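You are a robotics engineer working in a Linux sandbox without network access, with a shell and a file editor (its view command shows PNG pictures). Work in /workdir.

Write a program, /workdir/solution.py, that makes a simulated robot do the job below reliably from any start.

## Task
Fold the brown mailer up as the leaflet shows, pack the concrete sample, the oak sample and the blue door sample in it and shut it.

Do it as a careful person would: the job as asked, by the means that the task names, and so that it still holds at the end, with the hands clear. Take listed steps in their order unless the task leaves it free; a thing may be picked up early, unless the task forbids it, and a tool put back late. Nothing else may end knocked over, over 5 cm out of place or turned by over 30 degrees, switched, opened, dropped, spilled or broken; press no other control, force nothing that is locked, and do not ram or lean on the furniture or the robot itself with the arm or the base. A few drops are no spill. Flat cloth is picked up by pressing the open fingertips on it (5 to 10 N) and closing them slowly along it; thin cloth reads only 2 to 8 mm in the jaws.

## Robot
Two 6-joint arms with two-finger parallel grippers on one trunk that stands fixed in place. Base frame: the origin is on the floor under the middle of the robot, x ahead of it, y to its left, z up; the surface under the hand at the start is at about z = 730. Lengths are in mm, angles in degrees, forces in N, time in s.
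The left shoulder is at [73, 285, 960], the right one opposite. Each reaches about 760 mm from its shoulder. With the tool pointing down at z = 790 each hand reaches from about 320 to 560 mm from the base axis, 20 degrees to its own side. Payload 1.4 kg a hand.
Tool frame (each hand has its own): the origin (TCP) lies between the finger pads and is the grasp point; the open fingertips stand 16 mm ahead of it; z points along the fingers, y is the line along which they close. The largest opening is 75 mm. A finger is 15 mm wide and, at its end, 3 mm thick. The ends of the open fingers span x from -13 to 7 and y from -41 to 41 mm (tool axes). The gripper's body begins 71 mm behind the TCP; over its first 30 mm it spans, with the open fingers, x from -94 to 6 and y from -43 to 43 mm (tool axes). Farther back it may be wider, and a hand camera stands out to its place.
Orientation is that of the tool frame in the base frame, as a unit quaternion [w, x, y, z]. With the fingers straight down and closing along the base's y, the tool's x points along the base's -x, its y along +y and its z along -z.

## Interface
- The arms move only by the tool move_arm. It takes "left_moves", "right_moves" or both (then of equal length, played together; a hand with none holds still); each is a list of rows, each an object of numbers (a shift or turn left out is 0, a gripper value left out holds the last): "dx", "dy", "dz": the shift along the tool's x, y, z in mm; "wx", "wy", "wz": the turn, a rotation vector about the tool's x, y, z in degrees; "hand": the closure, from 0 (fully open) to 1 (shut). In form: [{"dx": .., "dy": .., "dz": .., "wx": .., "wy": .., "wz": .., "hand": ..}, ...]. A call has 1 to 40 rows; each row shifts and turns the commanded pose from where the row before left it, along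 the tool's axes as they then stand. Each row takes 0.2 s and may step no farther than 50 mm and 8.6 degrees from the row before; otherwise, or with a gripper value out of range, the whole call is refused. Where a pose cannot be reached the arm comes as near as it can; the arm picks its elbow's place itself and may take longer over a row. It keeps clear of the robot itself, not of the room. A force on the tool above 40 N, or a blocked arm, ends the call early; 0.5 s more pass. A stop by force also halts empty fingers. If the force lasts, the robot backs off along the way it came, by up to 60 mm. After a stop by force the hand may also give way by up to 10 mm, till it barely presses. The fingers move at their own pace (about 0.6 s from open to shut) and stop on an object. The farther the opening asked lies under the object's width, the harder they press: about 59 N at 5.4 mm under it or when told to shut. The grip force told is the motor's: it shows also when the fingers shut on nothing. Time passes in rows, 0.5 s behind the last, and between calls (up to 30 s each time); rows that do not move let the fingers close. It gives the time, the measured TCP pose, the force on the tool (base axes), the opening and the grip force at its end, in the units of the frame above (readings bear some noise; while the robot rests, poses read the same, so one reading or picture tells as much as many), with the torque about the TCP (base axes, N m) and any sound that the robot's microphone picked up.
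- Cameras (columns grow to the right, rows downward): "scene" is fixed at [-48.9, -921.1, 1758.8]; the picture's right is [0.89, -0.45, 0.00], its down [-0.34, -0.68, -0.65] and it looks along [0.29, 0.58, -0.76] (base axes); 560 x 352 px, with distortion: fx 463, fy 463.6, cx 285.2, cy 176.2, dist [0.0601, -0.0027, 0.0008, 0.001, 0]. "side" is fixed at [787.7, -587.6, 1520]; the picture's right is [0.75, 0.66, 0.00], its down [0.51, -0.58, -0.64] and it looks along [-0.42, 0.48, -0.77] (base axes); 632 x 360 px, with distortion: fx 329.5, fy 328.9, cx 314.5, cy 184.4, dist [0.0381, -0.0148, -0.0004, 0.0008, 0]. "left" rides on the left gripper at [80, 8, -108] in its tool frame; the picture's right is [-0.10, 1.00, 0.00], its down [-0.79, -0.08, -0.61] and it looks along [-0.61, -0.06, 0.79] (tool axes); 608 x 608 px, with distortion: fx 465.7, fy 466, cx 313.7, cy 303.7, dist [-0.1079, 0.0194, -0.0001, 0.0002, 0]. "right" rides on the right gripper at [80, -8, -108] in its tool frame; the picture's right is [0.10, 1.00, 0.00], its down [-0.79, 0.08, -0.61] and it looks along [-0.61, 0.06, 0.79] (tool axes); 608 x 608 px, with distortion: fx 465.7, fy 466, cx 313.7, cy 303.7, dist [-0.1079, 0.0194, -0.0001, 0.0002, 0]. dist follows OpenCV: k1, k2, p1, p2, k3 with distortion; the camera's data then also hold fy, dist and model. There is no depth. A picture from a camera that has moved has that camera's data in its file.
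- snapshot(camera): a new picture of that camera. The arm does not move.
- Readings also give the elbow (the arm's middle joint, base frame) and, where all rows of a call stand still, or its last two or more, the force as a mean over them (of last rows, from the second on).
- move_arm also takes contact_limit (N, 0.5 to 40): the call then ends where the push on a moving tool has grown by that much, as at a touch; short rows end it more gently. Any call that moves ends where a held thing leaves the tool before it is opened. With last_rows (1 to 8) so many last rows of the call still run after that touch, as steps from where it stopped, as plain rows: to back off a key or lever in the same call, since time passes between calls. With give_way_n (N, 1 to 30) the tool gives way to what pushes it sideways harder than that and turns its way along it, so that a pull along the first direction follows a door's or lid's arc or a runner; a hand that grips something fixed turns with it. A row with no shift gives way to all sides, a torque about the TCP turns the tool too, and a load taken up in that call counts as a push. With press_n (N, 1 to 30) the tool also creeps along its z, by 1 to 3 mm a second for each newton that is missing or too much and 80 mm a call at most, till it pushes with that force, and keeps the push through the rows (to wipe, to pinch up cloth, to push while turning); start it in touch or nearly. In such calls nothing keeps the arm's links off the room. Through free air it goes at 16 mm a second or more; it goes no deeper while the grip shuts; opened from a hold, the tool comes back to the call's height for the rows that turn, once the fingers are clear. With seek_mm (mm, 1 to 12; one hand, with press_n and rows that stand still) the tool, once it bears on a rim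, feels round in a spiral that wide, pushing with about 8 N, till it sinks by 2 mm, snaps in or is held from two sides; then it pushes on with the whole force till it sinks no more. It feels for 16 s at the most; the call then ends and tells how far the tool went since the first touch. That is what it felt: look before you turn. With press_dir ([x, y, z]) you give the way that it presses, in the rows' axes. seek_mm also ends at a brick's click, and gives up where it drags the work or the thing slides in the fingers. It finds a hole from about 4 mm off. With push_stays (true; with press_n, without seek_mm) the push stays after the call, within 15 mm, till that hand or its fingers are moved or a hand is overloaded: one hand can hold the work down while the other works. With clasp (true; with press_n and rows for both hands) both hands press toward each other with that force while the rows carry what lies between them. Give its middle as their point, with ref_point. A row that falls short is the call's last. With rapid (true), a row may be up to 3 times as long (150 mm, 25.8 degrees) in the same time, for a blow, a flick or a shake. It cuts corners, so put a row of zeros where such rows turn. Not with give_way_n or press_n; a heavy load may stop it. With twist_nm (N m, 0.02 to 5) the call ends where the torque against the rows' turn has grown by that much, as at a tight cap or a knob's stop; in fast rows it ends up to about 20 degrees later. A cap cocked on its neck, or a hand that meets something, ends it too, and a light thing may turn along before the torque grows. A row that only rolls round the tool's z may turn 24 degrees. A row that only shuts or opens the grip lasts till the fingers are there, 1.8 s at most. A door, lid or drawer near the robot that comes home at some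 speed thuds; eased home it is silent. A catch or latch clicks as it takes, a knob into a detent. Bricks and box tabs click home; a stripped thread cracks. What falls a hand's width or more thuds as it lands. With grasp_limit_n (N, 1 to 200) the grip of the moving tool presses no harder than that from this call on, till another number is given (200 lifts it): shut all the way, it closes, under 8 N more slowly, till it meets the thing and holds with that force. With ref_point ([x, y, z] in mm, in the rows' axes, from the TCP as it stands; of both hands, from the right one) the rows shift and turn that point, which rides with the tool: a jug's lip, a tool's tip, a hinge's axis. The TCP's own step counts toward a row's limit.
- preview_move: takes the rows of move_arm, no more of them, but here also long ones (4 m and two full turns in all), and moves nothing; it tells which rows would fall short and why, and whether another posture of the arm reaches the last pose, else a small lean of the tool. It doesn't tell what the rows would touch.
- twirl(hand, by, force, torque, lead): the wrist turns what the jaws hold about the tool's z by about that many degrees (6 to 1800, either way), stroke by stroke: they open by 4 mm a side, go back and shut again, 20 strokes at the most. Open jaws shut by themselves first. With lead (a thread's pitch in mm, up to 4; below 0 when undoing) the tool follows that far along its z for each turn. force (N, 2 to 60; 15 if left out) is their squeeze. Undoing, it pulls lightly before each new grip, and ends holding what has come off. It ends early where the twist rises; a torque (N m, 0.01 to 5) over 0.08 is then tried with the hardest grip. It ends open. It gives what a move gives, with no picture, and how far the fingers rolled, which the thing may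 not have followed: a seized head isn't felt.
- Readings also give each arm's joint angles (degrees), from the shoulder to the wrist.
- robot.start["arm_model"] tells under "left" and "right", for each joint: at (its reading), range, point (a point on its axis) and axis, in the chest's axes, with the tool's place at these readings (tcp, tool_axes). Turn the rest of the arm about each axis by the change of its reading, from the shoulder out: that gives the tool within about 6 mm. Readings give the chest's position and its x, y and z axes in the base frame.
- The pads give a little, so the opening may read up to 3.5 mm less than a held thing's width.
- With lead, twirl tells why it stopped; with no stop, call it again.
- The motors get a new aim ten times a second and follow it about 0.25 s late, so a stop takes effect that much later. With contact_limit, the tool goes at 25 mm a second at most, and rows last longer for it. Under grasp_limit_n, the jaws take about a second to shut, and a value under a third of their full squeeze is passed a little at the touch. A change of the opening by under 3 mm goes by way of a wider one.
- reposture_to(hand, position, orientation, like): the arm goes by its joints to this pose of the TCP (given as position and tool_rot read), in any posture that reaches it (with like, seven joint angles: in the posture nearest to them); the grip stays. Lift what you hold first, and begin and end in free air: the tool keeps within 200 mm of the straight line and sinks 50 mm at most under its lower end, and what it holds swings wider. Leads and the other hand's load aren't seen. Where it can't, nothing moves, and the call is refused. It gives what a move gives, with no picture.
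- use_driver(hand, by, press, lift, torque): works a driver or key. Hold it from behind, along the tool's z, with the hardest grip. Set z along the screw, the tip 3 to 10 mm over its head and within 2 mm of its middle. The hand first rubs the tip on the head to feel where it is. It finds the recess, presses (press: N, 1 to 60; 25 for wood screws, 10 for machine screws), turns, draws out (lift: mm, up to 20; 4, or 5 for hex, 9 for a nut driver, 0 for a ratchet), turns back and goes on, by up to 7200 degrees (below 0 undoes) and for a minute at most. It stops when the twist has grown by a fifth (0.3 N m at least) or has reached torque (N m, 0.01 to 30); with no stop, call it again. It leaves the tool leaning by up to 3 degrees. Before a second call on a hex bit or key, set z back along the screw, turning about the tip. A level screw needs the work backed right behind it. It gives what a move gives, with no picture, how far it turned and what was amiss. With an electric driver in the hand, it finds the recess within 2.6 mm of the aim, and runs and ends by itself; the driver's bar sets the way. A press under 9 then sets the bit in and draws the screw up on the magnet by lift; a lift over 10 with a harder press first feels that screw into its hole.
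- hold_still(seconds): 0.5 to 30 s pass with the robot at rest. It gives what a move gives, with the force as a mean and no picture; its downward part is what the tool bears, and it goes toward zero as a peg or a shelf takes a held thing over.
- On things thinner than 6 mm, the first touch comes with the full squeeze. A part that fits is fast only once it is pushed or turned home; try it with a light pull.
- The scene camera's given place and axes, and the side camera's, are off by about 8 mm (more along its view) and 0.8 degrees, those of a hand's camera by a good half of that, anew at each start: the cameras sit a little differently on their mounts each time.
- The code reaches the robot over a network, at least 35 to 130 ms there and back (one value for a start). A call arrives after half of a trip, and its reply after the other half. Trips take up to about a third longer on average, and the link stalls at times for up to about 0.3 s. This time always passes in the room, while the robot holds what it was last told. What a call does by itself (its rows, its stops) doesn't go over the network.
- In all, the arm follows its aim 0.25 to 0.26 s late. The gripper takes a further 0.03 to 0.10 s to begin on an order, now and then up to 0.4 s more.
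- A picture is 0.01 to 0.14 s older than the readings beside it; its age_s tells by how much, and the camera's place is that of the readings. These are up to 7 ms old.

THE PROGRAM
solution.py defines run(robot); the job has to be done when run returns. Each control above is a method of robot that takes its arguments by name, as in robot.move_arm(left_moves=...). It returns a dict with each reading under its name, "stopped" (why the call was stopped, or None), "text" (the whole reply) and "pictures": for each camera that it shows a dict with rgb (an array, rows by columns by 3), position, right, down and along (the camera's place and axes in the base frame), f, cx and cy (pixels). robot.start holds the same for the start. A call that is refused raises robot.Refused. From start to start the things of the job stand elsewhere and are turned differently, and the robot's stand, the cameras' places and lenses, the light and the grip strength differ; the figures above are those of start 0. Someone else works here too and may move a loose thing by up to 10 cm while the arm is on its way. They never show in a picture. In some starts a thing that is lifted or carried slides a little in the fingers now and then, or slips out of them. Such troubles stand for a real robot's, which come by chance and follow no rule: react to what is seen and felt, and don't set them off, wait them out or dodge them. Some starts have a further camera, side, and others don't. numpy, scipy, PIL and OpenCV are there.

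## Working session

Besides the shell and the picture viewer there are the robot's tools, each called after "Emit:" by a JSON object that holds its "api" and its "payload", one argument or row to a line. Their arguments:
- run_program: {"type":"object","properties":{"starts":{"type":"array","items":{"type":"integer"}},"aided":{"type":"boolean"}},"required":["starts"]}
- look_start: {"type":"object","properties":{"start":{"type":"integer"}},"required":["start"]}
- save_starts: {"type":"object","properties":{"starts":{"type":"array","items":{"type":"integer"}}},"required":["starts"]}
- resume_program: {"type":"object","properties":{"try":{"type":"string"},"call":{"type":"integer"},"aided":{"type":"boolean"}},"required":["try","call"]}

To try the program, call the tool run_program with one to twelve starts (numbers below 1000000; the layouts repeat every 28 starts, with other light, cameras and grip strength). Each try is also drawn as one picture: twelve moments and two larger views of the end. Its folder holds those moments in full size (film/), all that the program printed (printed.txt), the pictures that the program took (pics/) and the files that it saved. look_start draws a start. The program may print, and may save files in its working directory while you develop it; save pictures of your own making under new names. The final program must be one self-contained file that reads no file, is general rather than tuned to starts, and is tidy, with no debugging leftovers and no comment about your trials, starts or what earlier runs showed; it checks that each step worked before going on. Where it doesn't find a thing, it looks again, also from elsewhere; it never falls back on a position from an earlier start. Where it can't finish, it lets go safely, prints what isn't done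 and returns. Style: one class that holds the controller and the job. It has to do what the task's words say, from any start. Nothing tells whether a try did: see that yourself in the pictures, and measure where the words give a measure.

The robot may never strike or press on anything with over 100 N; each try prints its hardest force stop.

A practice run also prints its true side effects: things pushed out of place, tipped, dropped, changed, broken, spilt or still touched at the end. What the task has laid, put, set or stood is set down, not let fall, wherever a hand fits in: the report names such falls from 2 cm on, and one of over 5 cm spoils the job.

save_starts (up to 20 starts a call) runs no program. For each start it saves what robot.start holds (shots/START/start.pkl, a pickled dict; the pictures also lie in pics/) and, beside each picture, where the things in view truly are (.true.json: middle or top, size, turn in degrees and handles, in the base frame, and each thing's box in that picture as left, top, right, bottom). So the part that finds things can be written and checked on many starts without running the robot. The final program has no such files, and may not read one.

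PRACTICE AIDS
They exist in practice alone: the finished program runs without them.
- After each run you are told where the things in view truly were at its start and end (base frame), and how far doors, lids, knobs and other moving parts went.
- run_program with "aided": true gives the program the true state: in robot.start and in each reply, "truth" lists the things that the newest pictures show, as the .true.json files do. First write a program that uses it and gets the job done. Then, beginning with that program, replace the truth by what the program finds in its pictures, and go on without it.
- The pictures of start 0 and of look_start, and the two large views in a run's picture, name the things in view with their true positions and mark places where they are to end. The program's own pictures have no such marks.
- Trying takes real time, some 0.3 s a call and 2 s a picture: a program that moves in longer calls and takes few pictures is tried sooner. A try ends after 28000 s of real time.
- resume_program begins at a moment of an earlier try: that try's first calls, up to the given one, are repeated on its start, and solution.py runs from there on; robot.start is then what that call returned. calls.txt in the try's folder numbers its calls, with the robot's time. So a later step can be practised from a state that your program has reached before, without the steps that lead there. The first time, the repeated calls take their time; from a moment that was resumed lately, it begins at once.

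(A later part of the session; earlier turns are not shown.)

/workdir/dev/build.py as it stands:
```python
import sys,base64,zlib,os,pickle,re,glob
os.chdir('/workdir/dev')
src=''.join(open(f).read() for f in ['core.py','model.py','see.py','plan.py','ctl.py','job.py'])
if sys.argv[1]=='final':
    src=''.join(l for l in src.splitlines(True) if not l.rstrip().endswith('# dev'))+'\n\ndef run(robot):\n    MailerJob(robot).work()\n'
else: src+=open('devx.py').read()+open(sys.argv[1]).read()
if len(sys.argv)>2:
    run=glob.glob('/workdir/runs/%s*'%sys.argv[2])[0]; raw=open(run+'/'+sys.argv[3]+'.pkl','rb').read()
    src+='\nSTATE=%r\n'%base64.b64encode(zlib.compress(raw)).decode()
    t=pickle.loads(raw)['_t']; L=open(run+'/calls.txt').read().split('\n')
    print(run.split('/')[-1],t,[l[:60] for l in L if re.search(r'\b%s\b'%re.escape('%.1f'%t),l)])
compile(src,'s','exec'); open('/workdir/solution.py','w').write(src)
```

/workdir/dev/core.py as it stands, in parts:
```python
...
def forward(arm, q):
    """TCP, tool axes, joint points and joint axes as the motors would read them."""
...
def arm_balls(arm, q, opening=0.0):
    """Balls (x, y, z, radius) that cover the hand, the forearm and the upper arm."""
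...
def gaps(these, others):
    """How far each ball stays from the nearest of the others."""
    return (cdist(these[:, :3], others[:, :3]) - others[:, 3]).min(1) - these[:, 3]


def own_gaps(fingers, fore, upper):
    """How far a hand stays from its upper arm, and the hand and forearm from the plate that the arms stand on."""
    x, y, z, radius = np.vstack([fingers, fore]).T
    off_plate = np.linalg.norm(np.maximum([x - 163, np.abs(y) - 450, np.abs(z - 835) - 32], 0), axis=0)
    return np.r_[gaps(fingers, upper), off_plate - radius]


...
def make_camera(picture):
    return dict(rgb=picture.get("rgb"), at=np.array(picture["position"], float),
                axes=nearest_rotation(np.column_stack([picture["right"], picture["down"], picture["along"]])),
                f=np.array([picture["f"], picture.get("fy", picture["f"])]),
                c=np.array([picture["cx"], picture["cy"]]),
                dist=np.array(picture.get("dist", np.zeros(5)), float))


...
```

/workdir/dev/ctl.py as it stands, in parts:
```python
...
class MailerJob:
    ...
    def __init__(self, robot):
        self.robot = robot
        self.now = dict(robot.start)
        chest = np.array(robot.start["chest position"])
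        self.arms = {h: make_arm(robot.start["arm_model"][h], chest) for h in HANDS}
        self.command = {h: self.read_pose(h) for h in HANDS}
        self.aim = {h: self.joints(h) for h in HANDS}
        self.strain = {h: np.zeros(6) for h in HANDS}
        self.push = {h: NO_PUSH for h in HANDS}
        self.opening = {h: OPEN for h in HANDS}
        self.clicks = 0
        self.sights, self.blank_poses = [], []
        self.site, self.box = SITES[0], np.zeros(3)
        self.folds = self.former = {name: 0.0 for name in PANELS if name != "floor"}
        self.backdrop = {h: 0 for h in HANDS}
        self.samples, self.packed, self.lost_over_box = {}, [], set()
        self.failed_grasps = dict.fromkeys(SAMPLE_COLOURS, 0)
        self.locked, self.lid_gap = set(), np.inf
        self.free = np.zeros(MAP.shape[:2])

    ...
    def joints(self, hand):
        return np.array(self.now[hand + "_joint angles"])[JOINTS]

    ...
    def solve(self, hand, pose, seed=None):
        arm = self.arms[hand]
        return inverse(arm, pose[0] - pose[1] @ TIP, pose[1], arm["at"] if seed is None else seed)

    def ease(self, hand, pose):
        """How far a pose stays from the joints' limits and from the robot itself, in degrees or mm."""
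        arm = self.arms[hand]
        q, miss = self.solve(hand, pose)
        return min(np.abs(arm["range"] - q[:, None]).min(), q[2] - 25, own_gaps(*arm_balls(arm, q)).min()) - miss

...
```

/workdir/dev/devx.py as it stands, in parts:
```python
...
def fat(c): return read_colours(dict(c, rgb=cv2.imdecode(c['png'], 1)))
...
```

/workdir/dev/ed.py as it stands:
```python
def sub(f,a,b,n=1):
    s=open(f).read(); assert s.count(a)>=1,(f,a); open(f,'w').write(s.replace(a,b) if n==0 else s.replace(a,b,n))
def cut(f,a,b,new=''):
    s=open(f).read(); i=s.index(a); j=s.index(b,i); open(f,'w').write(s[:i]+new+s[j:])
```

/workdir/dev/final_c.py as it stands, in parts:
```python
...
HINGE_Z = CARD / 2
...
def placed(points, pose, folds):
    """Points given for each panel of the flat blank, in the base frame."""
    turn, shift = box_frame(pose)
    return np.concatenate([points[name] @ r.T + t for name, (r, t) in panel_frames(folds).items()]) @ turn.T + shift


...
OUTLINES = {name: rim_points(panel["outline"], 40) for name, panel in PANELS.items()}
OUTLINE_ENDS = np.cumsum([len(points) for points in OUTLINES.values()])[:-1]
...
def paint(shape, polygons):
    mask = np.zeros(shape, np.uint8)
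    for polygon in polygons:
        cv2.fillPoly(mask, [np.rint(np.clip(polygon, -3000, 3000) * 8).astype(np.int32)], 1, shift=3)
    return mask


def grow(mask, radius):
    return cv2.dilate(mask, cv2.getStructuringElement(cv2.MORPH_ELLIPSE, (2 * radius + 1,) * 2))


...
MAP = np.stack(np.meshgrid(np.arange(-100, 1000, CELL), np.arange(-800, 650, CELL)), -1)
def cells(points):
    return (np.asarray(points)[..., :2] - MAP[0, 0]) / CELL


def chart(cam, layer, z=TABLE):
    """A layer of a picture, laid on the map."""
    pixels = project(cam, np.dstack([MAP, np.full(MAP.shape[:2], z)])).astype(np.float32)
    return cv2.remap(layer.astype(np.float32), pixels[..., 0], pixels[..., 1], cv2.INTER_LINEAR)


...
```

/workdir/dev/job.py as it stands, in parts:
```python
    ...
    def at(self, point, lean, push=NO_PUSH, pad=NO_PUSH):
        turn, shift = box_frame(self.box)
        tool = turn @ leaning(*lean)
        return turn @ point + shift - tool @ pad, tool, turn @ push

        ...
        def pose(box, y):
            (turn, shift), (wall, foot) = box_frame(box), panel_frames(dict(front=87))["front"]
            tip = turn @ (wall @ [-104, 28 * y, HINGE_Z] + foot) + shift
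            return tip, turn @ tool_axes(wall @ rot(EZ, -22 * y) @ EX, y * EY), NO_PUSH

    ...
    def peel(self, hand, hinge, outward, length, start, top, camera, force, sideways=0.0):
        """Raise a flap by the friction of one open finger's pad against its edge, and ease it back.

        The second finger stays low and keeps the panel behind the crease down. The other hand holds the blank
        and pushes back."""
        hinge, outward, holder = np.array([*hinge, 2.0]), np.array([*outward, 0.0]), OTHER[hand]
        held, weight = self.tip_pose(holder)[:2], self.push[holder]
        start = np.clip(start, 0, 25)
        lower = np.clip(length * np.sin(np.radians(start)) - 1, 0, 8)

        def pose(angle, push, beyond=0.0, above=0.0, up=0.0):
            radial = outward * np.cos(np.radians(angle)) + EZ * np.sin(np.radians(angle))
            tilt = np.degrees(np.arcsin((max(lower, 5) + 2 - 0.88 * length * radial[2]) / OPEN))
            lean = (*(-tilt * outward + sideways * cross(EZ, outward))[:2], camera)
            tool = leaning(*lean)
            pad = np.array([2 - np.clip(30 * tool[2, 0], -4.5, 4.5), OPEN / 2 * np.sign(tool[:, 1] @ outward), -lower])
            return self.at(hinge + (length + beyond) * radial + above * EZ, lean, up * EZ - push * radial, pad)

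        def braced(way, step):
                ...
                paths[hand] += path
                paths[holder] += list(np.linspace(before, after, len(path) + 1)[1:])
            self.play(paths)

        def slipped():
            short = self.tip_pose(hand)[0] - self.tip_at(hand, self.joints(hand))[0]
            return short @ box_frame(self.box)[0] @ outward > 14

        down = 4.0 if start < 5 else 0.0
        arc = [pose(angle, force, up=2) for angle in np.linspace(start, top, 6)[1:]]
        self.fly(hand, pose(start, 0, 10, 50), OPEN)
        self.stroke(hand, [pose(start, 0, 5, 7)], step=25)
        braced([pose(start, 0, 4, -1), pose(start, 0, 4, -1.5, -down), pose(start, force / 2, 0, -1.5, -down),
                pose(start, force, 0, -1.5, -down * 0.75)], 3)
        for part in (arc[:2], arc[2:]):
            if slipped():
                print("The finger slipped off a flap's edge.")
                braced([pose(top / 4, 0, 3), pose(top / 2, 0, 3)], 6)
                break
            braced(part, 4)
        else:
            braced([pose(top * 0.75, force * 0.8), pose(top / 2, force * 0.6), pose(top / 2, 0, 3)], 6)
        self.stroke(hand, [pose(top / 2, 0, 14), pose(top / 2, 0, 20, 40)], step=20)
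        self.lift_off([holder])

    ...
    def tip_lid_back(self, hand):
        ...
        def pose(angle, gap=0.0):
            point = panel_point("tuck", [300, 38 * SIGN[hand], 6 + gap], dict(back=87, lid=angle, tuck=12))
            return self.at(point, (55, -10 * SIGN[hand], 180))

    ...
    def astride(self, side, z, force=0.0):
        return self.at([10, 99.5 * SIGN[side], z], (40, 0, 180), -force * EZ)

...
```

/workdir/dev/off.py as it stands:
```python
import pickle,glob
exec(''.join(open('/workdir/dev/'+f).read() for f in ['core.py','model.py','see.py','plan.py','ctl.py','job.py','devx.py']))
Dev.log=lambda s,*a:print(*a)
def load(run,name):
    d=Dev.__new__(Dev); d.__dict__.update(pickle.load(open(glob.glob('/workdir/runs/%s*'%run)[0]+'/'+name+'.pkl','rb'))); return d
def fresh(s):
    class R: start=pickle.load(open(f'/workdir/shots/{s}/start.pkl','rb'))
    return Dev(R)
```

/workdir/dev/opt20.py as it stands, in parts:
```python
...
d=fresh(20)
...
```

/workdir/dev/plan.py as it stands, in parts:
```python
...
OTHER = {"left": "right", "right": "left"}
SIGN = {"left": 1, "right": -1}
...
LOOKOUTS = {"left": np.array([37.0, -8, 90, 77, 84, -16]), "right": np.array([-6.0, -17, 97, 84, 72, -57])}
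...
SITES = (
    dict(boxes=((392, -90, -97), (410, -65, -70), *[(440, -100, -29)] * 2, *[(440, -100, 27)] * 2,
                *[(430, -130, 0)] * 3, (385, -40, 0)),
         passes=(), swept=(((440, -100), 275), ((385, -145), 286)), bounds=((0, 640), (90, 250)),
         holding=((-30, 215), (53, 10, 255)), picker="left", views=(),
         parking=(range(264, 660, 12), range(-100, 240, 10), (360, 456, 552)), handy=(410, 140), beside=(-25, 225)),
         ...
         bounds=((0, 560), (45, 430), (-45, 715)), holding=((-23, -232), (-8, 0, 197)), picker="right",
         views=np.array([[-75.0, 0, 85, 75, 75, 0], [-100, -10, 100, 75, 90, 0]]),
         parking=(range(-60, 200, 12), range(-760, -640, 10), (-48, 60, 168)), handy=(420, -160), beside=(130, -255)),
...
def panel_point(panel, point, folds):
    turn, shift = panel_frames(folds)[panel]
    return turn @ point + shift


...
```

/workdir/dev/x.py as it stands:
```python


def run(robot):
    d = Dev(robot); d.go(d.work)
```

```bash
cd /workdir && grep -E "survey" runs/084_start*/log.txt | grep -v ">" | cut -c1-100; grep -E -B4 "STOP" runs/084_start48/log.txt | cut -c1-330 | head -24; grep -E "MISS|CROWDED" runs/084_start*/log.txt | cut -c1-160 | head; grep -E "STEP|LOOK" runs/084_start76/log.txt | cut -c1-170 | head -70
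```

```text
runs/084_start20/log.txt:68 survey 228
runs/084_start20/log.txt:90 survey 228
runs/084_start20/log.txt:111 survey 230
runs/084_start20/log.txt:143 survey 37
runs/084_start20/log.txt:176 survey 47
runs/084_start20/log.txt:210 survey 63
runs/084_start48/log.txt:65 survey 232
runs/084_start48/log.txt:85 survey 231
runs/084_start48/log.txt:104 survey 226
runs/084_start48/log.txt:134 survey 16
runs/084_start76/log.txt:67 survey 242
runs/084_start76/log.txt:87 survey 241
runs/084_start76/log.txt:107 survey 247
runs/084_start76/log.txt:139 survey 25
812    roll_side>grip_ear>fly r(15 -100 118) e(-1 -0 1) F(-2 0 1) w52 box(-2 -3 -0)  
813    roll_side>grip_ear r(54 -100 48) e(-1 -0 -0) F(-3 0 1) w52  
814    roll_side>grip_ear r(55 -100 47) e(-1 -0 -1) F(1 0 0) w2  
817    roll_side>grip_ear r(39 -99 39) e(-4 1 -5) F(-5 0 22) w2 front=84 back=86 
820 STOP a pose was out of reach left hand out of reach, approached as far as the arm can: row 13 (row 13: the arm would meet the other arm; short by 7.0 mm and 2.0 degrees)
--
822    withdraw>let_go l(-13 79 264) e(0 -1 1) F(-1 2 -0) w0  
823    withdraw>let_go l(-13 80 261) e(-0 -0 -1) F(-1 -2 1) w12  
823 MISS left [ 340. -100. 1037.] 7.8 [ 68.  44.  33.  86. 138.  70.]
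823 MISS left [ 319. -105. 1056.] 14.2 [ 70.  40.  35.  86. 139.  71.]
824 STOP a pose was out of reach left hand out of reach, approached as far as the arm can: row 2 (row 2: the arm would meet the other arm; short by 7.0 mm and 0.0 degrees)
--
840    roll_side>grip_ear>fly r(-4 -100 108) e(-0 0 0) F(0 -1 1) w52 box(-1 -4 0)  
841    roll_side>grip_ear r(46 -100 46) e(-1 0 0) F(-3 1 1) w52  
842    roll_side>grip_ear r(47 -100 47) e(-0 0 0) F(-2 -0 2) w2 Rbe=89 
845    roll_side>grip_ear r(39 -99 39) e(-4 1 -6) F(-7 1 24) w2 box(0 -3 0) back=86 Rbe=90 
848 STOP a pose was out of reach left hand out of reach, approached as far as the arm can: row 13 (row 13: the arm would meet the other arm; short by 8.0 mm and 2.0 degrees)
--
850    withdraw>let_go l(-12 84 257) e(-0 0 0) F(-0 2 -2) w0  
851    withdraw>let_go l(-12 83 256) e(-0 -0 -1) F(-1 2 -0) w12  
851 MISS left [ 339.  -98. 1031.] 8.7 [ 68.  44.  34.  86. 138.  70.]
851 MISS left [ 319. -104. 1050.] 15.3 [ 70.  41.  35.  86. 138.  71.]
852 STOP a pose was out of reach left hand out of reach, approached as far as the arm can: row 2 (row 2: the arm would meet the other arm; short by 7.0 mm and 0.0 degrees)
--
runs/084_start48/log.txt:823 MISS left [ 340. -100. 1037.] 7.8 [ 68.  44.  33.  86. 138.  70.]
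runs/084_start48/log.txt:823 MISS left [ 319. -105. 1056.] 14.2 [ 70.  40.  35.  86. 139.  71.]
runs/084_start48/log.txt:851 MISS left [ 339.  -98. 1031.] 8.7 [ 68.  44.  34.  86. 138.  70.]
runs/084_start48/log.txt:851 MISS left [ 319. -104. 1050.] 15.3 [ 70.  41.  35.  86. 138.  71.]
72 LOOK 1 [ 251.2 -355.1 -130.5] off [-1.5 -2.9 -0.5] n [3.1] 
92 LOOK 2 [ 251.7 -355.  -130.5] off [-1.2 -3.2 -0.5] n [0.4] 
112 LOOK 3 [ 251.7 -355.2 -130.5] off [-1.3 -3.3 -0.5] n [1.7] 
225 LOOK 4 [ 251.7 -355.4 -130.5] off [-1.5 -3.6 -0.5] n [1.5] 
227 STEP move the mailer
244 LOOK 5 [ 371.7 -240.6 -109.6] off [-4.1 -2.2 -0.4] n [0.4] 
244 STEP move the mailer
266 LOOK 6 [ 386.4 -162.  -107.4] off [-3.4 -2.5 -0.6] n [0.2] 
266 STEP move the mailer
286 LOOK 7 [ 371.  -153.2 -100.2] off [-3.9 -1.7 -0.8] n [0.2] 
322 STEP lift the tuck flap's edge
351 LOOK 8 [ 372.  -156.3 -100.3] off [-4.1 -1.8 -0.7] n [0.2] tuck=13+2
351 STEP raise the front wall
351 STEP lift the front wall's edge
380 LOOK 9 [ 371.  -156.1 -100.5] off [-5.  -1.  -0.5] n [0.2] front=16-0
415 LOOK 10 [ 370.9 -155.7 -100.5] off [-4.6 -0.7 -0.5] n [0.2] Rfe=-14-0 front=86+0 Lfe=-14-1
417 STEP raise the back wall
417 STEP move the mailer
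433 LOOK 11 [ 483.2 -136.7 -101.5] off [-4.6 -1.2 -0.5] n [0.1] front=86+0
474 LOOK 12 [ 484.8 -127.9 -100.1] off [-1.9 -0.1  0.1] n [0.2] front=86+2 back=78+0 Rw=-10+10 lid=11-2
476 STEP fold the right back ear in
476 STEP move the mailer
500 LOOK 13 [ 347.8 -207.2  -19.6] off [-3.1  3.4 -0.4] n [0.5] front=86-1 back=72+2 Rw=-10+10
539 LOOK 14 [ 348.9 -206.7  -19.5] off [-4.   2.5 -0.5] n [0.3] front=86-1 back=68+1 Rbe=90+3 Rw=-10+10
539 STEP fold the left front ear in
539 STEP move the mailer
554 LOOK 15 [ 357.7 -261.9  -23.1] off [-4.   2.5  0.1] n [0.8] front=86-1 back=69+2 Rw=-10+10
592 LOOK 16 [ 362.8 -264.2  -24.6] off [-3.9  1.7 -0.4] n [0.8] front=76-1 Lfe=91-3 back=69+2 Rw=-10+10
592 STEP fold the right front ear in
592 STEP move the mailer
607 LOOK 17 [ 383.  -181.7   13.4] off [-1.4  3.1 -0.4] n [0.1] front=87+0 back=68+1 Rw=-10+10
643 LOOK 18 [ 382.8 -181.2   13.4] off [-1.2  2.5 -0.4] n [0.] Rfe=86+1 front=78+0 back=68+1 Rw=-10+10
643 STEP fold the left back ear in
643 STEP move the mailer
657 LOOK 19 [ 423.2 -184.6   24.6] off [-1.3  2.3 -0.6] n [0.1] front=87-0 back=68+1 Rw=-10+10
657 STEP move the mailer
675 LOOK 20 [ 493.8 -197.1   44.5] off [-0.5  2.1 -0.5] n [0.2] front=87-0 back=68+0 Rw=-10+10
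713 LOOK 21 [ 494.1 -196.7   44.6] off [-1.   2.  -0.6] n [0.2] front=80-0 Lfe=73-1 back=68+0 Lbe=91+1 Rw=-10+10
715 STEP lift the left side's edge
715 STEP move the mailer
734 LOOK 22 [ 406.1 -181.9   15.6] off [-1.3  3.4 -0.6] n [0.1] front=86-0 back=68-0 Rw=-10+10
734 STEP move the mailer
748 LOOK 23 [ 352.7 -172.7   -1. ] off [-1.8  3.7  0. ] n [0.1] front=86-0 back=68+0 Rw=-10+10
773 LOOK 24 [ 352.9 -172.4   -1. ] off [-2.   3.3  0. ] n [0.2] front=86+0 back=68+0 Li=0+1 Rw=-10+10
773 STEP lift the left side's edge
798 LOOK 25 [ 352.8 -172.1   -1. ] off [-1.9  3.1 -0. ] n [0.1] front=86-4 back=68+0 Li=0+0 Rw=-10+10
798 STEP lift the left side's edge
823 LOOK 26 [ 353.1 -171.7   -1. ] off [-2.2  3.7 -0. ] n [0.1] front=86-6 back=68+0 Li=0+0 Rw=-10+10
823 STEP lift the left side's edge
848 LOOK 27 [ 353.4 -171.6   -1. ] off [-2.5  3.6 -0. ] n [0.1] front=86-6 back=68+0 Li=0+1 Rw=-10+10
848 STEP lift the right side's edge
876 LOOK 28 [ 353.5 -171.3   -0.8] off [-1.6  3.3 -0.2] n [0.2] front=86-6 Ri=15+2 back=68-0 Rw=-10+10
878 STEP roll the left side wall
878 STEP lift the left side's edge
906 LOOK 29 [ 353.6 -171.4   -0.7] off [-2.7  3.4 -0.3] n [0.2] front=86-6 Lfe=85-13 back=68+0 Li=14+3 Rw=-10+10
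906 STEP move the mailer
921 LOOK 30 [ 421.6 -164.6   16. ] off [-1.8  3.2  0. ] n [0.4] front=87-0 Lfe=85-13 back=69-0 Rw=-10+10
949 LOOK 31 [ 423.7 -163.9   15.7] off [-0.2  2.  -0.7] n [0.1] front=87-1 Lfe=85+6 back=79+0 Lo=0-1 Rbe=90+3 Lt=1+0 Li=14+3 Lbe=90+1 Rw=-10+10 lid=10-0
949 STEP roll the left side wall
978 LOOK 32 [ 426.5 -163.    15. ] off [-0.7  3.3  0. ] n [0.3] front=87-1 Lfe=85+6 back=79+0 Lo=0-1 Rbe=89+4 Lt=1-2 Li=14+4 Lbe=90+2 Rw=-10+10 lid=10-0
978 STEP roll the left side wall
1007 LOOK 33 [ 429.9 -161.4   13.6] off [-1.   3.7 -0.6] n [0.1] front=87-3 Lfe=85+4 back=79-2 Lo=0-1 Rbe=88+4 Lt=1-2 Li=14+3 Lbe=90+4 Rw=-10+10 lid=10+2
```

```bash
cd /workdir && awk '$1>=748 && $1<=800' runs/084_start76/log.txt | cut -c1-200; awk '$1>=878 && $1<=906' runs/084_start76/log.txt | grep peel | cut -c1-200;  grep peel_side runs/084_start48/log.txt | cut -c1-200 | head -10; grep peel_side runs/082_start148/log.txt | cut -c1-200 | head -10; sed -n 1,60p dev/devx.py | cut -c1-220
```

```text
748 LOOK 23 [ 352.7 -172.7   -1. ] off [-1.8  3.7  0. ] n [0.1] front=86-0 back=68+0 Rw=-10+10
752    hold>press_on>fly r(-35 -160 63) e(0 0 0) F(-0 0 1) w0 box(-2 4 0)  
754    peel_side>hold>press_on r(-28 -153 2) e(-3 -3 -3) F(2 -0 19) w0  
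757    peel_side>peel>fly l(-20 226 58) e(-0 -0 1) F(1 -1 0) w75  
758    peel_side>peel l(-20 220 14) e(0 -0 0) F(-1 1 0) w75  
760    peel_side>peel>braced l(-21 187 15) e(-1 -28 9) F(-3 4 2) w75 r(-27 -151 2) e(-2 -1 -3) F(0 -4 21) w0 Lt=0 
762    peel_side>peel>braced l(-19 213 26) e(-0 0 1) F(-2 3 -0) w75 r(-28 -153 2) e(-3 -3 -3) F(1 0 19) w0  
763    peel_side>peel l(-19 228 71) e(-1 -0 -1) F(1 -1 -0) w75  
766    peel_side>peel>lift_off r(-37 -162 72) e(0 -0 -1) F(0 0 -1) w0  
769    look>park>watch_from r(-66 -135 331) e(1 -0 -1) F(0 0 -1) w75  
772    look>park>watch_from l(-87 302 329) e(0 -1 0) F(-2 1 -3) w75  
773 LOOK 24 [ 352.9 -172.4   -1. ] off [-2.   3.3  0. ] n [0.2] front=86+0 back=68+0 Li=0+1 Rw=-10+10
773 STEP lift the left side's edge
777    hold>press_on>fly r(-35 -159 64) e(0 1 1) F(1 0 0) w0  
779    peel_side>hold>press_on r(-27 -154 2) e(-2 -4 -3) F(1 -0 20) w0  
782    peel_side>peel>fly l(-20 226 59) e(0 0 2) F(1 1 1) w75  
783    peel_side>peel l(-20 221 16) e(-0 0 1) F(-0 1 2) w75  
785    peel_side>peel>braced l(-21 196 12) e(-1 -19 7) F(-1 6 10) w75 r(-28 -151 2) e(-3 -1 -3) F(1 -5 18) w0  
787    peel_side>peel>braced l(-19 212 25) e(-1 -1 0) F(-2 2 0) w75 r(-28 -153 2) e(-3 -3 -3) F(2 -0 20) w0  
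788    peel_side>peel l(-19 229 70) e(-1 1 -2) F(-1 -0 -0) w75  
791    peel_side>peel>lift_off r(-37 -163 72) e(-0 -1 -1) F(-0 1 -1) w0  
794    look>park>watch_from r(-68 -135 331) e(0 -0 -1) F(0 -1 -1) w75  
797    look>park>watch_from l(-87 302 329) e(0 -0 0) F(0 -1 1) w75  
798 LOOK 25 [ 352.8 -172.1   -1. ] off [-1.9  3.1 -0. ] n [0.1] front=86-4 back=68+0 Li=0+0 Rw=-10+10
798 STEP lift the left side's edge
878 MARK peeled {'Rfe': 86, 'front': 86, 'Rt': 1, 'Ri': 15, 'Ro': 0, 'Lfe': 73, 'back': 68, 'Lo': 0, 'Rbe': 90, 'Lt': 1, 'Li': 0, 'Lbe': 90, 'Rw': -10, 'Lw': 0, 'lid': 10, 'tuck': 16}
884    peel_side>hold>press_on r(-28 -153 2) e(-3 -3 -3) F(0 0 19) w0  
886    peel_side>peel>fly l(-21 226 58) e(-1 1 0) F(0 -1 2) w75  
887    peel_side>peel l(-21 221 16) e(-1 0 1) F(-1 1 1) w75  
889    peel_side>peel>braced l(-23 215 7) e(-3 -0 1) F(-0 14 2) w75 r(-28 -150 2) e(-3 -0 -3) F(2 -4 19) w0 Lt=0 
891    peel_side>peel>braced l(-23 211 23) e(-4 -0 2) F(-1 13 3) w75 r(-28 -151 2) e(-3 -1 -3) F(-0 -3 20) w0 Lt=10 Li=11 
893    peel_side>peel>braced l(-22 197 38) e(-4 0 0) F(-1 11 7) w75 r(-28 -152 2) e(-3 -2 -3) F(0 -3 20) w0 Lfe=85 Lt=13 Li=36 
895    peel_side>peel>braced l(-20 216 25) e(-1 3 0) F(1 -1 0) w75 r(-28 -153 2) e(-3 -3 -3) F(-0 -1 19) w0 Lt=1 Li=14 
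896    peel_side>peel l(-18 229 71) e(1 1 -1) F(-0 0 -0) w75  
899    peel_side>peel>lift_off r(-38 -162 72) e(-1 0 -1) F(-0 -1 -1) w0  
745    peel_side>hold>press_on r(-27 -153 2) e(-2 -3 -3) F(1 -2 23) w0  
747    peel_side>peel>fly l(-18 225 58) e(2 -0 1) F(1 -1 0) w75 Lo=0 
748    peel_side>peel l(-19 220 14) e(1 -1 0) F(-0 1 1) w75  
750    peel_side>peel>braced l(-21 210 6) e(-1 -5 1) F(-0 12 0) w75 r(-27 -150 2) e(-2 -0 -3) F(-0 -5 20) w0 Lo=1 
752    peel_side>peel>braced l(-21 206 22) e(-2 -6 1) F(-1 13 3) w75 r(-27 -151 2) e(-2 -1 -3) F(0 -4 20) w0 Lo=0 Lt=11 Li=12 
754    peel_side>peel>braced l(-20 192 35) e(-2 -5 -3) F(-0 12 7) w75 r(-28 -151 2) e(-3 -1 -3) F(-0 -4 21) w0 Lfe=84 Lt=14 Li=36 
756    peel_side>peel>braced l(-19 214 25) e(-0 1 -0) F(2 -3 -1) w74 r(-27 -153 2) e(-2 -3 -3) F(0 2 18) w0 Lt=1 Li=14 
757    peel_side>peel l(-19 228 71) e(-0 -0 -1) F(0 -0 -1) w74  
760    peel_side>peel>lift_off r(-36 -162 72) e(1 -0 -1) F(-1 1 -1) w0  
772    peel_side>hold>press_on l(-28 158 -1) e(-3 7 -6) F(-1 1 23) w0  
606    peel_side>hold>press_on r(-28 -152 1) e(-2 -2 -4) F(2 0 23) w0  
608    peel_side>peel>fly l(-22 225 58) e(-2 -1 1) F(-0 -0 2) w75  
609    peel_side>peel l(-20 221 15) e(-0 -0 1) F(1 -0 1) w75  
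611    peel_side>peel>braced l(-23 212 7) e(-3 -3 1) F(-2 14 1) w75 r(-28 -148 1) e(-3 1 -4) F(2 -6 24) w0  
613    peel_side>peel>braced l(-23 208 22) e(-4 -4 2) F(-2 14 3) w75 r(-28 -149 2) e(-3 1 -3) F(2 -4 21) w0 Lt=11 Li=12 
614    peel_side>peel>braced l(-21 194 36) e(-4 -3 -2) F(-3 11 7) w75 r(-27 -150 2) e(-2 -0 -3) F(2 -3 21) w0 Lfe=84 Lt=13 Li=37 
616    peel_side>peel>braced l(-18 214 25) e(1 1 -1) F(2 -3 -1) w75 r(-27 -151 1) e(-2 -1 -4) F(-0 -2 25) w0 Lt=1 Li=15 
618    peel_side>peel l(-19 229 69) e(-1 1 -3) F(-0 0 -1) w75  
620    peel_side>peel>lift_off r(-38 -162 70) e(-1 0 -3) F(2 -0 -0) w0  
633    peel_side>hold>press_on l(-29 156 -1) e(-4 6 -5) F(-1 1 24) w0  


import pickle, time, os, traceback
np.set_printoptions(suppress=True, linewidth=250, precision=1)
SHORT = {'front wall': 'front', 'back wall': 'back', 'lid': 'lid', 'tuck flap': 'tuck'}
for _s in ('left', 'right'):
    for _a, _b in (('front ear', 'front ear'), ('back ear', 'back ear'), ('outer wall', 'outer'), ('wall top', 'top'), ('inner wall', 'inner'), ('lid wing', 'wing')):
        SHORT[_s + ' ' + _a] = _s + ' ' + _b
ABBR = lambda k: k.replace('left ', 'L').replace('right ', 'R').replace('front ear', 'fe').replace('back ear', 'be').replace('outer', 'o').replace('inner', 'i').replace('wing', 'w').replace('top', 't')
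def slim(c): return {**{k: c[k] for k in ('at', 'axes', 'f', 'c', 'dist')}, 'png': cv2.imencode('.png', c['rgb'])[1]}
def fat(c): return read_colours(dict(c, rgb=cv2.imdecode(c['png'], 1)))
class Halt(Exception): pass


class Dev(MailerJob):
    cheat = False; stop = None; nlook = 0; tf = {}; things = {}; _a = {}

    def log(s, *a):
        with open('log.txt', 'a') as f: print('%.0f' % s.now['time'], *a, file=f)

    def absorb(s):
        tr = s.now.get('truth', [])
        s.tf = {**s.tf, **{SHORT[t['name'][13:]]: t['now'] for t in tr if t['name'][13:] in SHORT}}
        s.things = {**s.things, **{t['name']: t for t in tr}}

    def thing(s, name): return next((t for k, t in s.things.items() if k.startswith(name)), None)

    def tbox(s):
        t = s.things.get('brown mailer')
        if t: return np.array([t['centre'][0], t['centre'][1], (t['yaw'] + 270) % 360 - 180])

    def boxoff(s):
        if s.tbox() is None: return np.zeros(3)
        d = s.tbox() - s.box; return np.r_[rot(EZ, s.box[2])[:2, :2].T @ d[:2], wrap(d[2])]

    def picture(s, camera):
        c = super().picture(camera); s.absorb(); return c

    def play(s, paths, openings=None, carrying=False, **o):
        try: super().play(paths, openings, carrying, **o)
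        finally: s.note(traceback.extract_stack()[-4:-1], list(paths))

    def wait(s, t): super().wait(t); s.note([], [])

    def note(s, st, hands):
        s.absorb(); f = lambda v: '(%.0f %.0f %.0f)' % tuple(v); R, t = box_frame(s.box)
        o = ['   ' + '>'.join(x.name for x in st[-3:] if x.name not in ('stroke', '<lambda>', 'achieve'))]
        for h in hands:
            tip = s.tip_at(h, s.joints(h))[0]
            o += [h[0] + f(R.T @ (tip - t)), 'e' + f(R.T @ (tip - s.tip_pose(h)[0])), 'F' + f(R.T @ s.now[h + '_contact_force']), 'w%.0f' % s.now[h + '_grip_width']]
        a = {ABBR(k): round(v) for k, v in s.tf.items()}; ch = {k: v for k, v in a.items() if v != s._a.get(k, 0)}; s._a = a
        d = s.boxoff()
        if abs(d - s.__dict__.get('_d', 0)).max() > 1.2: o += ['box' + f(d)]; s._d = d
        if s.things.get('brown mailer', {}).get('tilt', 0) > 0: o += ['tilt%d' % s.things['brown mailer']['tilt']]
        s.log(*o, ' '.join('%s=%d' % kv for kv in ch.items()), s.now.get('stopped') or '', *[l for l in s.now['text'].split('\n') if 'heard' in l])

    def keep(s, cams, hoped, hands):
        s.nlook += 1
        pickle.dump(dict(cams=[slim(c) for c in cams], hoped=hoped, hands=hands, box=s.box, folds=s.folds, former=s.former, tbox=s.tbox(), tf=s.tf,
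                         backdrop={h: np.packbits(v) if np.ndim(v) else 0 for h, v in s.backdrop.items()}), open('look%02d.pkl' % s.nlook, 'wb'))
```

```bash
cd /workdir/dev && sed -n 60,100p devx.py | cut -c1-260; cat > c.py <<'E'
exec(open('opt20.py').read())
for name,box,hand,other in (('A',(430,-130,0),'right',None),('A2',(430,-130,0),'left',1),('B',(421,-165,16),'left',None),('B2',(443,-159,-13),'right',1)):
  d.box=np.array(box,float); o=OTHER[hand]
  hold=d.astride(o,20) if other else d.at(panel_point(o+' back ear',[103,122*SIGN[o],HINGE_Z],{'back':86,o+' back ear':90}),(47,0,180))
  H=np.vstack(arm_balls(d.arms[o],d.solve(o,hold)[0]))
  for y,lx,ly,c in ((38,55,10,180),(38,55,30,180),(55,55,30,180),(55,50,40,180),(38,50,40,180),(50,55,45,180)):
    g=[];e=[]
    for a,gap in((12,45),(12,0),(-26,0)):
        p=d.at(panel_point('tuck',[300,y*SIGN[hand],6+gap],dict(back=87,lid=a,tuck=12)),(lx,-ly*SIGN[hand],c))
        g.append(gaps(np.vstack(arm_balls(d.arms[hand],d.solve(hand,p)[0])),H).min()); e.append(d.ease(hand,p))
    print(name,y,lx,ly,np.round(g),np.round(e))
E
python c.py; ls ../runs/084_start20/*.pkl
```

```text
                         backdrop={h: np.packbits(v) if np.ndim(v) else 0 for h, v in s.backdrop.items()}), open('look%02d.pkl' % s.nlook, 'wb'))

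    def compare(s, agree, hoped):
        e = {k: s.folds[k] - v for k, v in s.tf.items()}
        s.log('LOOK', s.nlook, s.box, 'off', s.boxoff(), 'n', agree, ' '.join('%s=%.0f%+.0f' % (ABBR(k), s.tf[k], v) for k, v in e.items() if abs(v) > 3 or k in hoped))
        if s.cheat:
            s.folds = s.former = {**s.folds, **s.tf}
            if abs(s.boxoff()).max() > 8: s.box = s.tbox(); s.log('CHEAT box')

    def soff(s, name, p):
        t = s.thing(name)
        return '' if not t else '%.0f,%.0f/%.0f' % (*(p[:2] - np.array(t['centre'][:2])), wrap(2 * (p[2] - t['yaw'] - 90)) / 2)

    def keep_samples(s, cams, found):
        s.log('SAMPLES', *['| %s %s %s' % (n, s.soff(n, f[0][0]) if f else '', ' '.join('%.2f' % x[1] for x in f)) for n, f in found.items()])
        pickle.dump(dict(cams=[slim(c) for c in cams], box=s.box, folds=s.folds, things=s.things), open('samples%04d.pkl' % s.now['time'], 'wb'))

    def log_sample(s, name, shows, cam): s.log('close', name, s.samples[name], s.soff(name, s.samples[name]), '%.2f' % shows)

    def keep_inside(s):
        c = s.view(s.picker); pickle.dump(dict(cams=[slim(c)], box=s.box, folds=s.folds, things=s.things), open('inside%04d.pkl' % s.now['time'], 'wb'))
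        s.log('inside', s.inside())

    def inside(s):
        if s.tbox() is None: return ''
        R, t = box_frame(s.tbox())
        return ' '.join('%s%s/%.0f/%d' % (n[:3], R.T @ (x['centre'] - t), wrap(2 * (x['yaw'] + 90 - s.tbox()[2])) / 2, x['tilt']) for n in SAMPLE_COLOURS for x in [s.thing(n)] if x)

    def mark(s, name):
        s.wait(.5); d = {k: v for k, v in s.__dict__.items() if k not in ('robot', 'now', 'stop', 'cheat')}; d['_t'] = s.now['time']
        pickle.dump(d, open(name + '.pkl', 'wb')); s.log('MARK', name, s._a)
        if name == s.stop: raise Halt

    def go(s, *stages):
        try:
            for f in stages: f()
        except Halt: pass
        except Exception: print(traceback.format_exc()[-900:])
        print('t%.0f' % s.now['time'], {k: v for k, v in s._a.items() if v})


A 38 55 10 [55. 52. 56.] [38. 48. 70.]
A 38 55 30 [68. 74. 75.] [35. 45. 68.]
A 55 55 30 [85. 88. 92.] [34. 45. 67.]
A 55 50 40 [ 88. 100. 110.] [39. 50. 62.]
A 38 50 40 [71. 85. 94.] [39. 50. 63.]
A 50 55 45 [ 83.  95. 105.] [34. 45. 60.]
A2 38 55 10 [69. 71. 73.] [48. 51. 25.]
A2 38 55 30 [85. 93. 92.] [62. 65. 43.]
A2 55 55 30 [102. 107. 109.] [63. 66. 48.]
A2 55 50 40 [104. 117. 128.] [65. 75. 48.]
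A2 38 50 40 [ 87. 102. 111.] [68. 71. 44.]
A2 50 55 45 [ 99. 113. 122.] [60. 70. 55.]
B 38 55 10 [24. 55. 85.] [27. 22.  5.]
B 38 55 30 [ 68.  86. 104.] [43. 47. 42.]
B 55 55 30 [ 84. 100. 121.] [43. 47. 49.]
B 55 50 40 [103. 117. 138.] [56. 61. 56.]
B 38 50 40 [ 88. 103. 121.] [56. 60. 51.]
B 50 55 45 [100. 112. 133.] [54. 58. 62.]
B2 38 55 10 [63. 65. 64.] [40. 49. 68.]
B2 38 55 30 [75. 86. 83.] [34. 43. 64.]
B2 55 55 30 [92. 99. 99.] [32. 42. 63.]
B2 55 50 40 [ 94. 109. 118.] [35. 45. 68.]
B2 38 50 40 [ 78.  94. 102.] [36. 46. 69.]
B2 50 55 45 [ 89. 105. 112.] [30. 40. 62.]
../runs/084_start20/look01.pkl
../runs/084_start20/look02.pkl
../runs/084_start20/look03.pkl
../runs/084_start20/look04.pkl
../runs/084_start20/look05.pkl
../runs/084_start20/look06.pkl
../runs/084_start20/look07.pkl
../runs/084_start20/look08.pkl
../runs/084_start20/look09.pkl
../runs/084_start20/look10.pkl
../runs/084_start20/samples0068.pkl
../runs/084_start20/samples0090.pkl
../runs/084_start20/samples0110.pkl
../runs/084_start20/samples0142.pkl
../runs/084_start20/samples0176.pkl
../runs/084_start20/samples0210.pkl
../runs/084_start20/sighted.pkl
```

```bash
cd /workdir/dev && python - <<'E'
exec(open('ed.py').read())
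sub('job.py','(55, -10 * SIGN[hand], 180)','(55, -30 * SIGN[hand], 180)')
sub('job.py','down = 4.0 if start < 5 else 0.0','down = min(4.0 + 3 * self.slips, 10) if start < 5 else 0.0')
sub('job.py','''                print("The finger slipped off a flap's edge.")
''','''                print("The finger slipped off a flap's edge.")
                self.slips += 1
''')
sub('job.py','''        else:
            braced([pose(top * 0.75''','''        else:
            self.slips = 0
            braced([pose(top * 0.75''')
sub('job.py','''The other hand holds the blank
        and pushes back."""''','''The other hand holds the blank
        and pushes back. After a slip, the finger bears harder on the table."""''')
sub('ctl.py','self.clicks = 0','self.clicks = self.slips = 0')
E
cat > c.py <<'E'
exec(open('off.py').read())
ims=[]
for f in ('084_start20/samples0210','084_start48/samples0134'):
    S=pickle.load(open(glob.glob('/workdir/runs/'+f[:-1]+'*.pkl')[0],'rb')); cams=[fat(c) for c in S['cams']]
    free=np.max([chart(c,c['mat']) for c in cams],0)>.5
    outl=np.split(cells(placed(OUTLINES,S['box'],S['folds'])),OUTLINE_ENDS); bl=grow(paint(MAP.shape[:2],outl),4)
    centre,radius=SITES[1]['swept'][0]; needed=(np.linalg.norm(MAP-centre,axis=2)<radius-25)&(MAP-centre>(-110,-50)).all(2)
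    ims.append(np.dstack([needed*120,free*200,bl*160]).astype(np.uint8)[::-1])
top=cv2.resize(np.hstack(ims),None,fx=2.5,fy=2.5,interpolation=0)
row=cv2.resize(np.hstack([c['rgb'] for c in cams[:4]]),(top.shape[1],top.shape[1]//4))
cv2.imwrite('/tmp/a.png',np.vstack([top,row])[...,::-1])
E
python c.py
```

```text
(no output)
```

View /tmp/a.png

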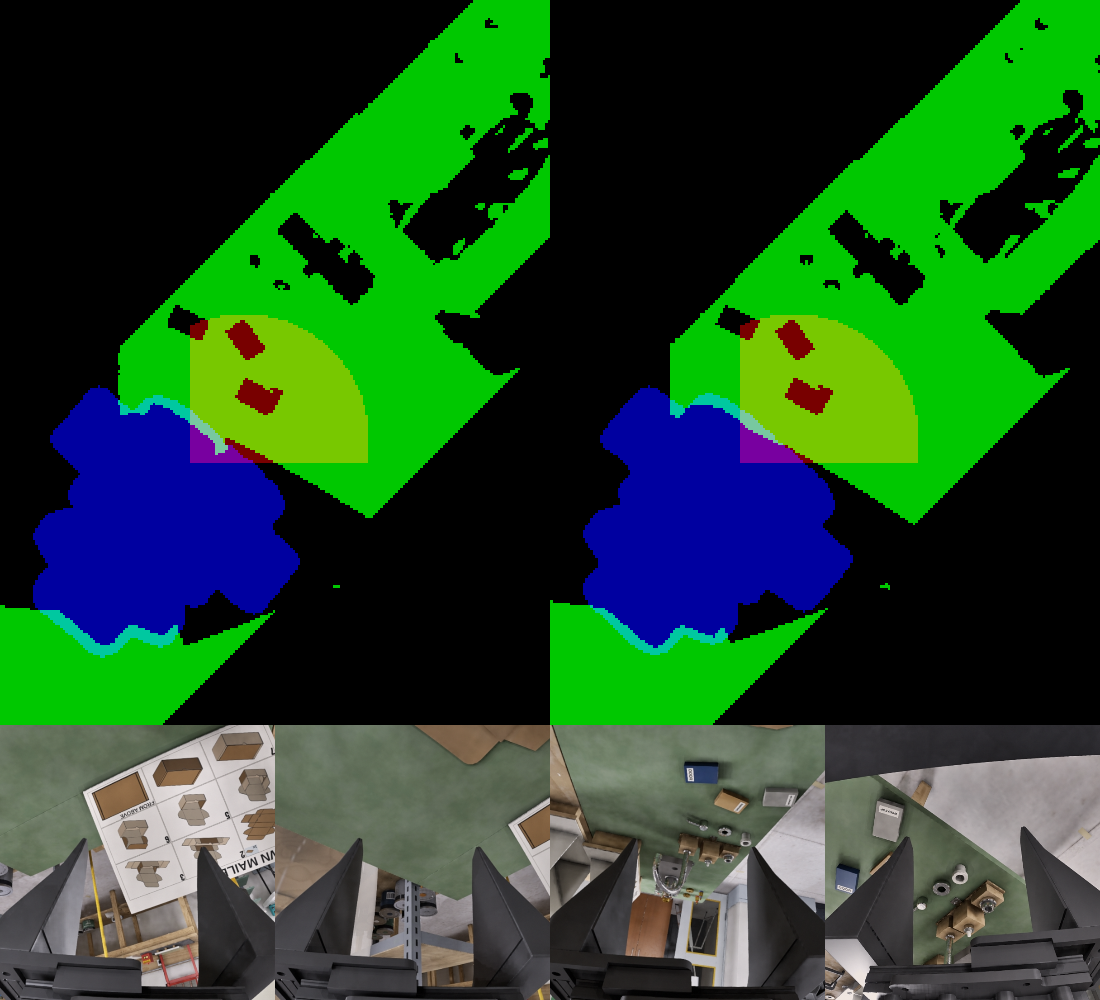

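```bash
cd /workdir/dev && cat > c.py <<'E'
exec(open('off.py').read())
d=fresh(20); c0=make_camera(d.now['pictures']['right']); t0,R0=forward(d.arms['right'],d.joints('right'))[:2]
m=np.zeros((608,608),np.float32); m[:250]=1; m[250:450,190:420]=1
ims=[]
for V in ([[-30,-20,100,85,90,0],[-75,0,85,75,75,0],[-100,-10,100,75,90,0]],[[-15,-22,100,85,90,0],[-60,-22,100,85,90,0],[-100,-10,100,75,90,0]]):
    L=[]
    for q in V+[LOOKOUTS['right']]:
        t,R=forward(d.arms['right'],np.array(q,float))[:2]; print(np.round(t),own_gaps(*arm_balls(d.arms['right'],np.array(q,float))).min())
        L.append(chart(dict(c0,at=t+R@R0.T@(c0['at']-t0),axes=R@R0.T@c0['axes']),m))
    im=(np.dstack(L[:3])*170+L[3][...,None]*70).astype(np.uint8); im[::20]=255; im[:,::20]=255; ims.append(im[::-1])
cv2.imwrite('/tmp/a.png',cv2.resize(np.hstack(ims),None,fx=2,fy=2,interpolation=0)[...,::-1]); print(d.arms['right']['range'])
E
python c.py
```

```text
[ 216. -390. 1066.] 46.84738993188553
[ 179. -577. 1070.] 91.23069964546801
[  18. -535. 1036.] 65.02440186598056
[ 278. -307. 1073.] 129.05827191972722
[ 230. -346. 1072.] 46.80916705529293
[ 148. -453. 1072.] 46.80916705529289
[  18. -535. 1036.] 65.02440186598056
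[ 278. -307. 1073.] 129.05827191972722
[[-148.  173.]
 [ -88.  118.]
 [  16.  175.]
 [ -88.   88.]
 [   2.  178.]
 [-118.  118.]]
```

View /tmp/a.png

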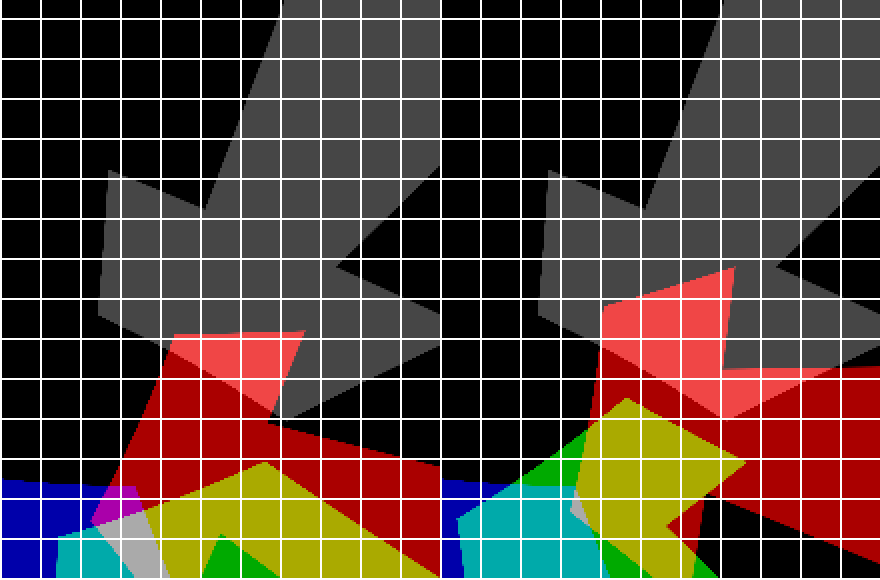

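```bash
cd /workdir/dev && sed -i 's/views=np.array(\[\[-75.0, 0, 85, 75, 75, 0\], \[-100, -10, 100, 75, 90, 0\]\])/views=np.array([[-22.0, -22, 100, 84, 90, 0], [-62, -22, 100, 84, 90, 0], [-100, -10, 100, 75, 90, 0]])/' plan.py && grep -n "views=np" plan.py && python build.py x.py
```

```text
32:         views=np.array([[-22.0, -22, 100, 84, 90, 0], [-62, -22, 100, 84, 90, 0], [-100, -10, 100, 75, 90, 0]]),
```

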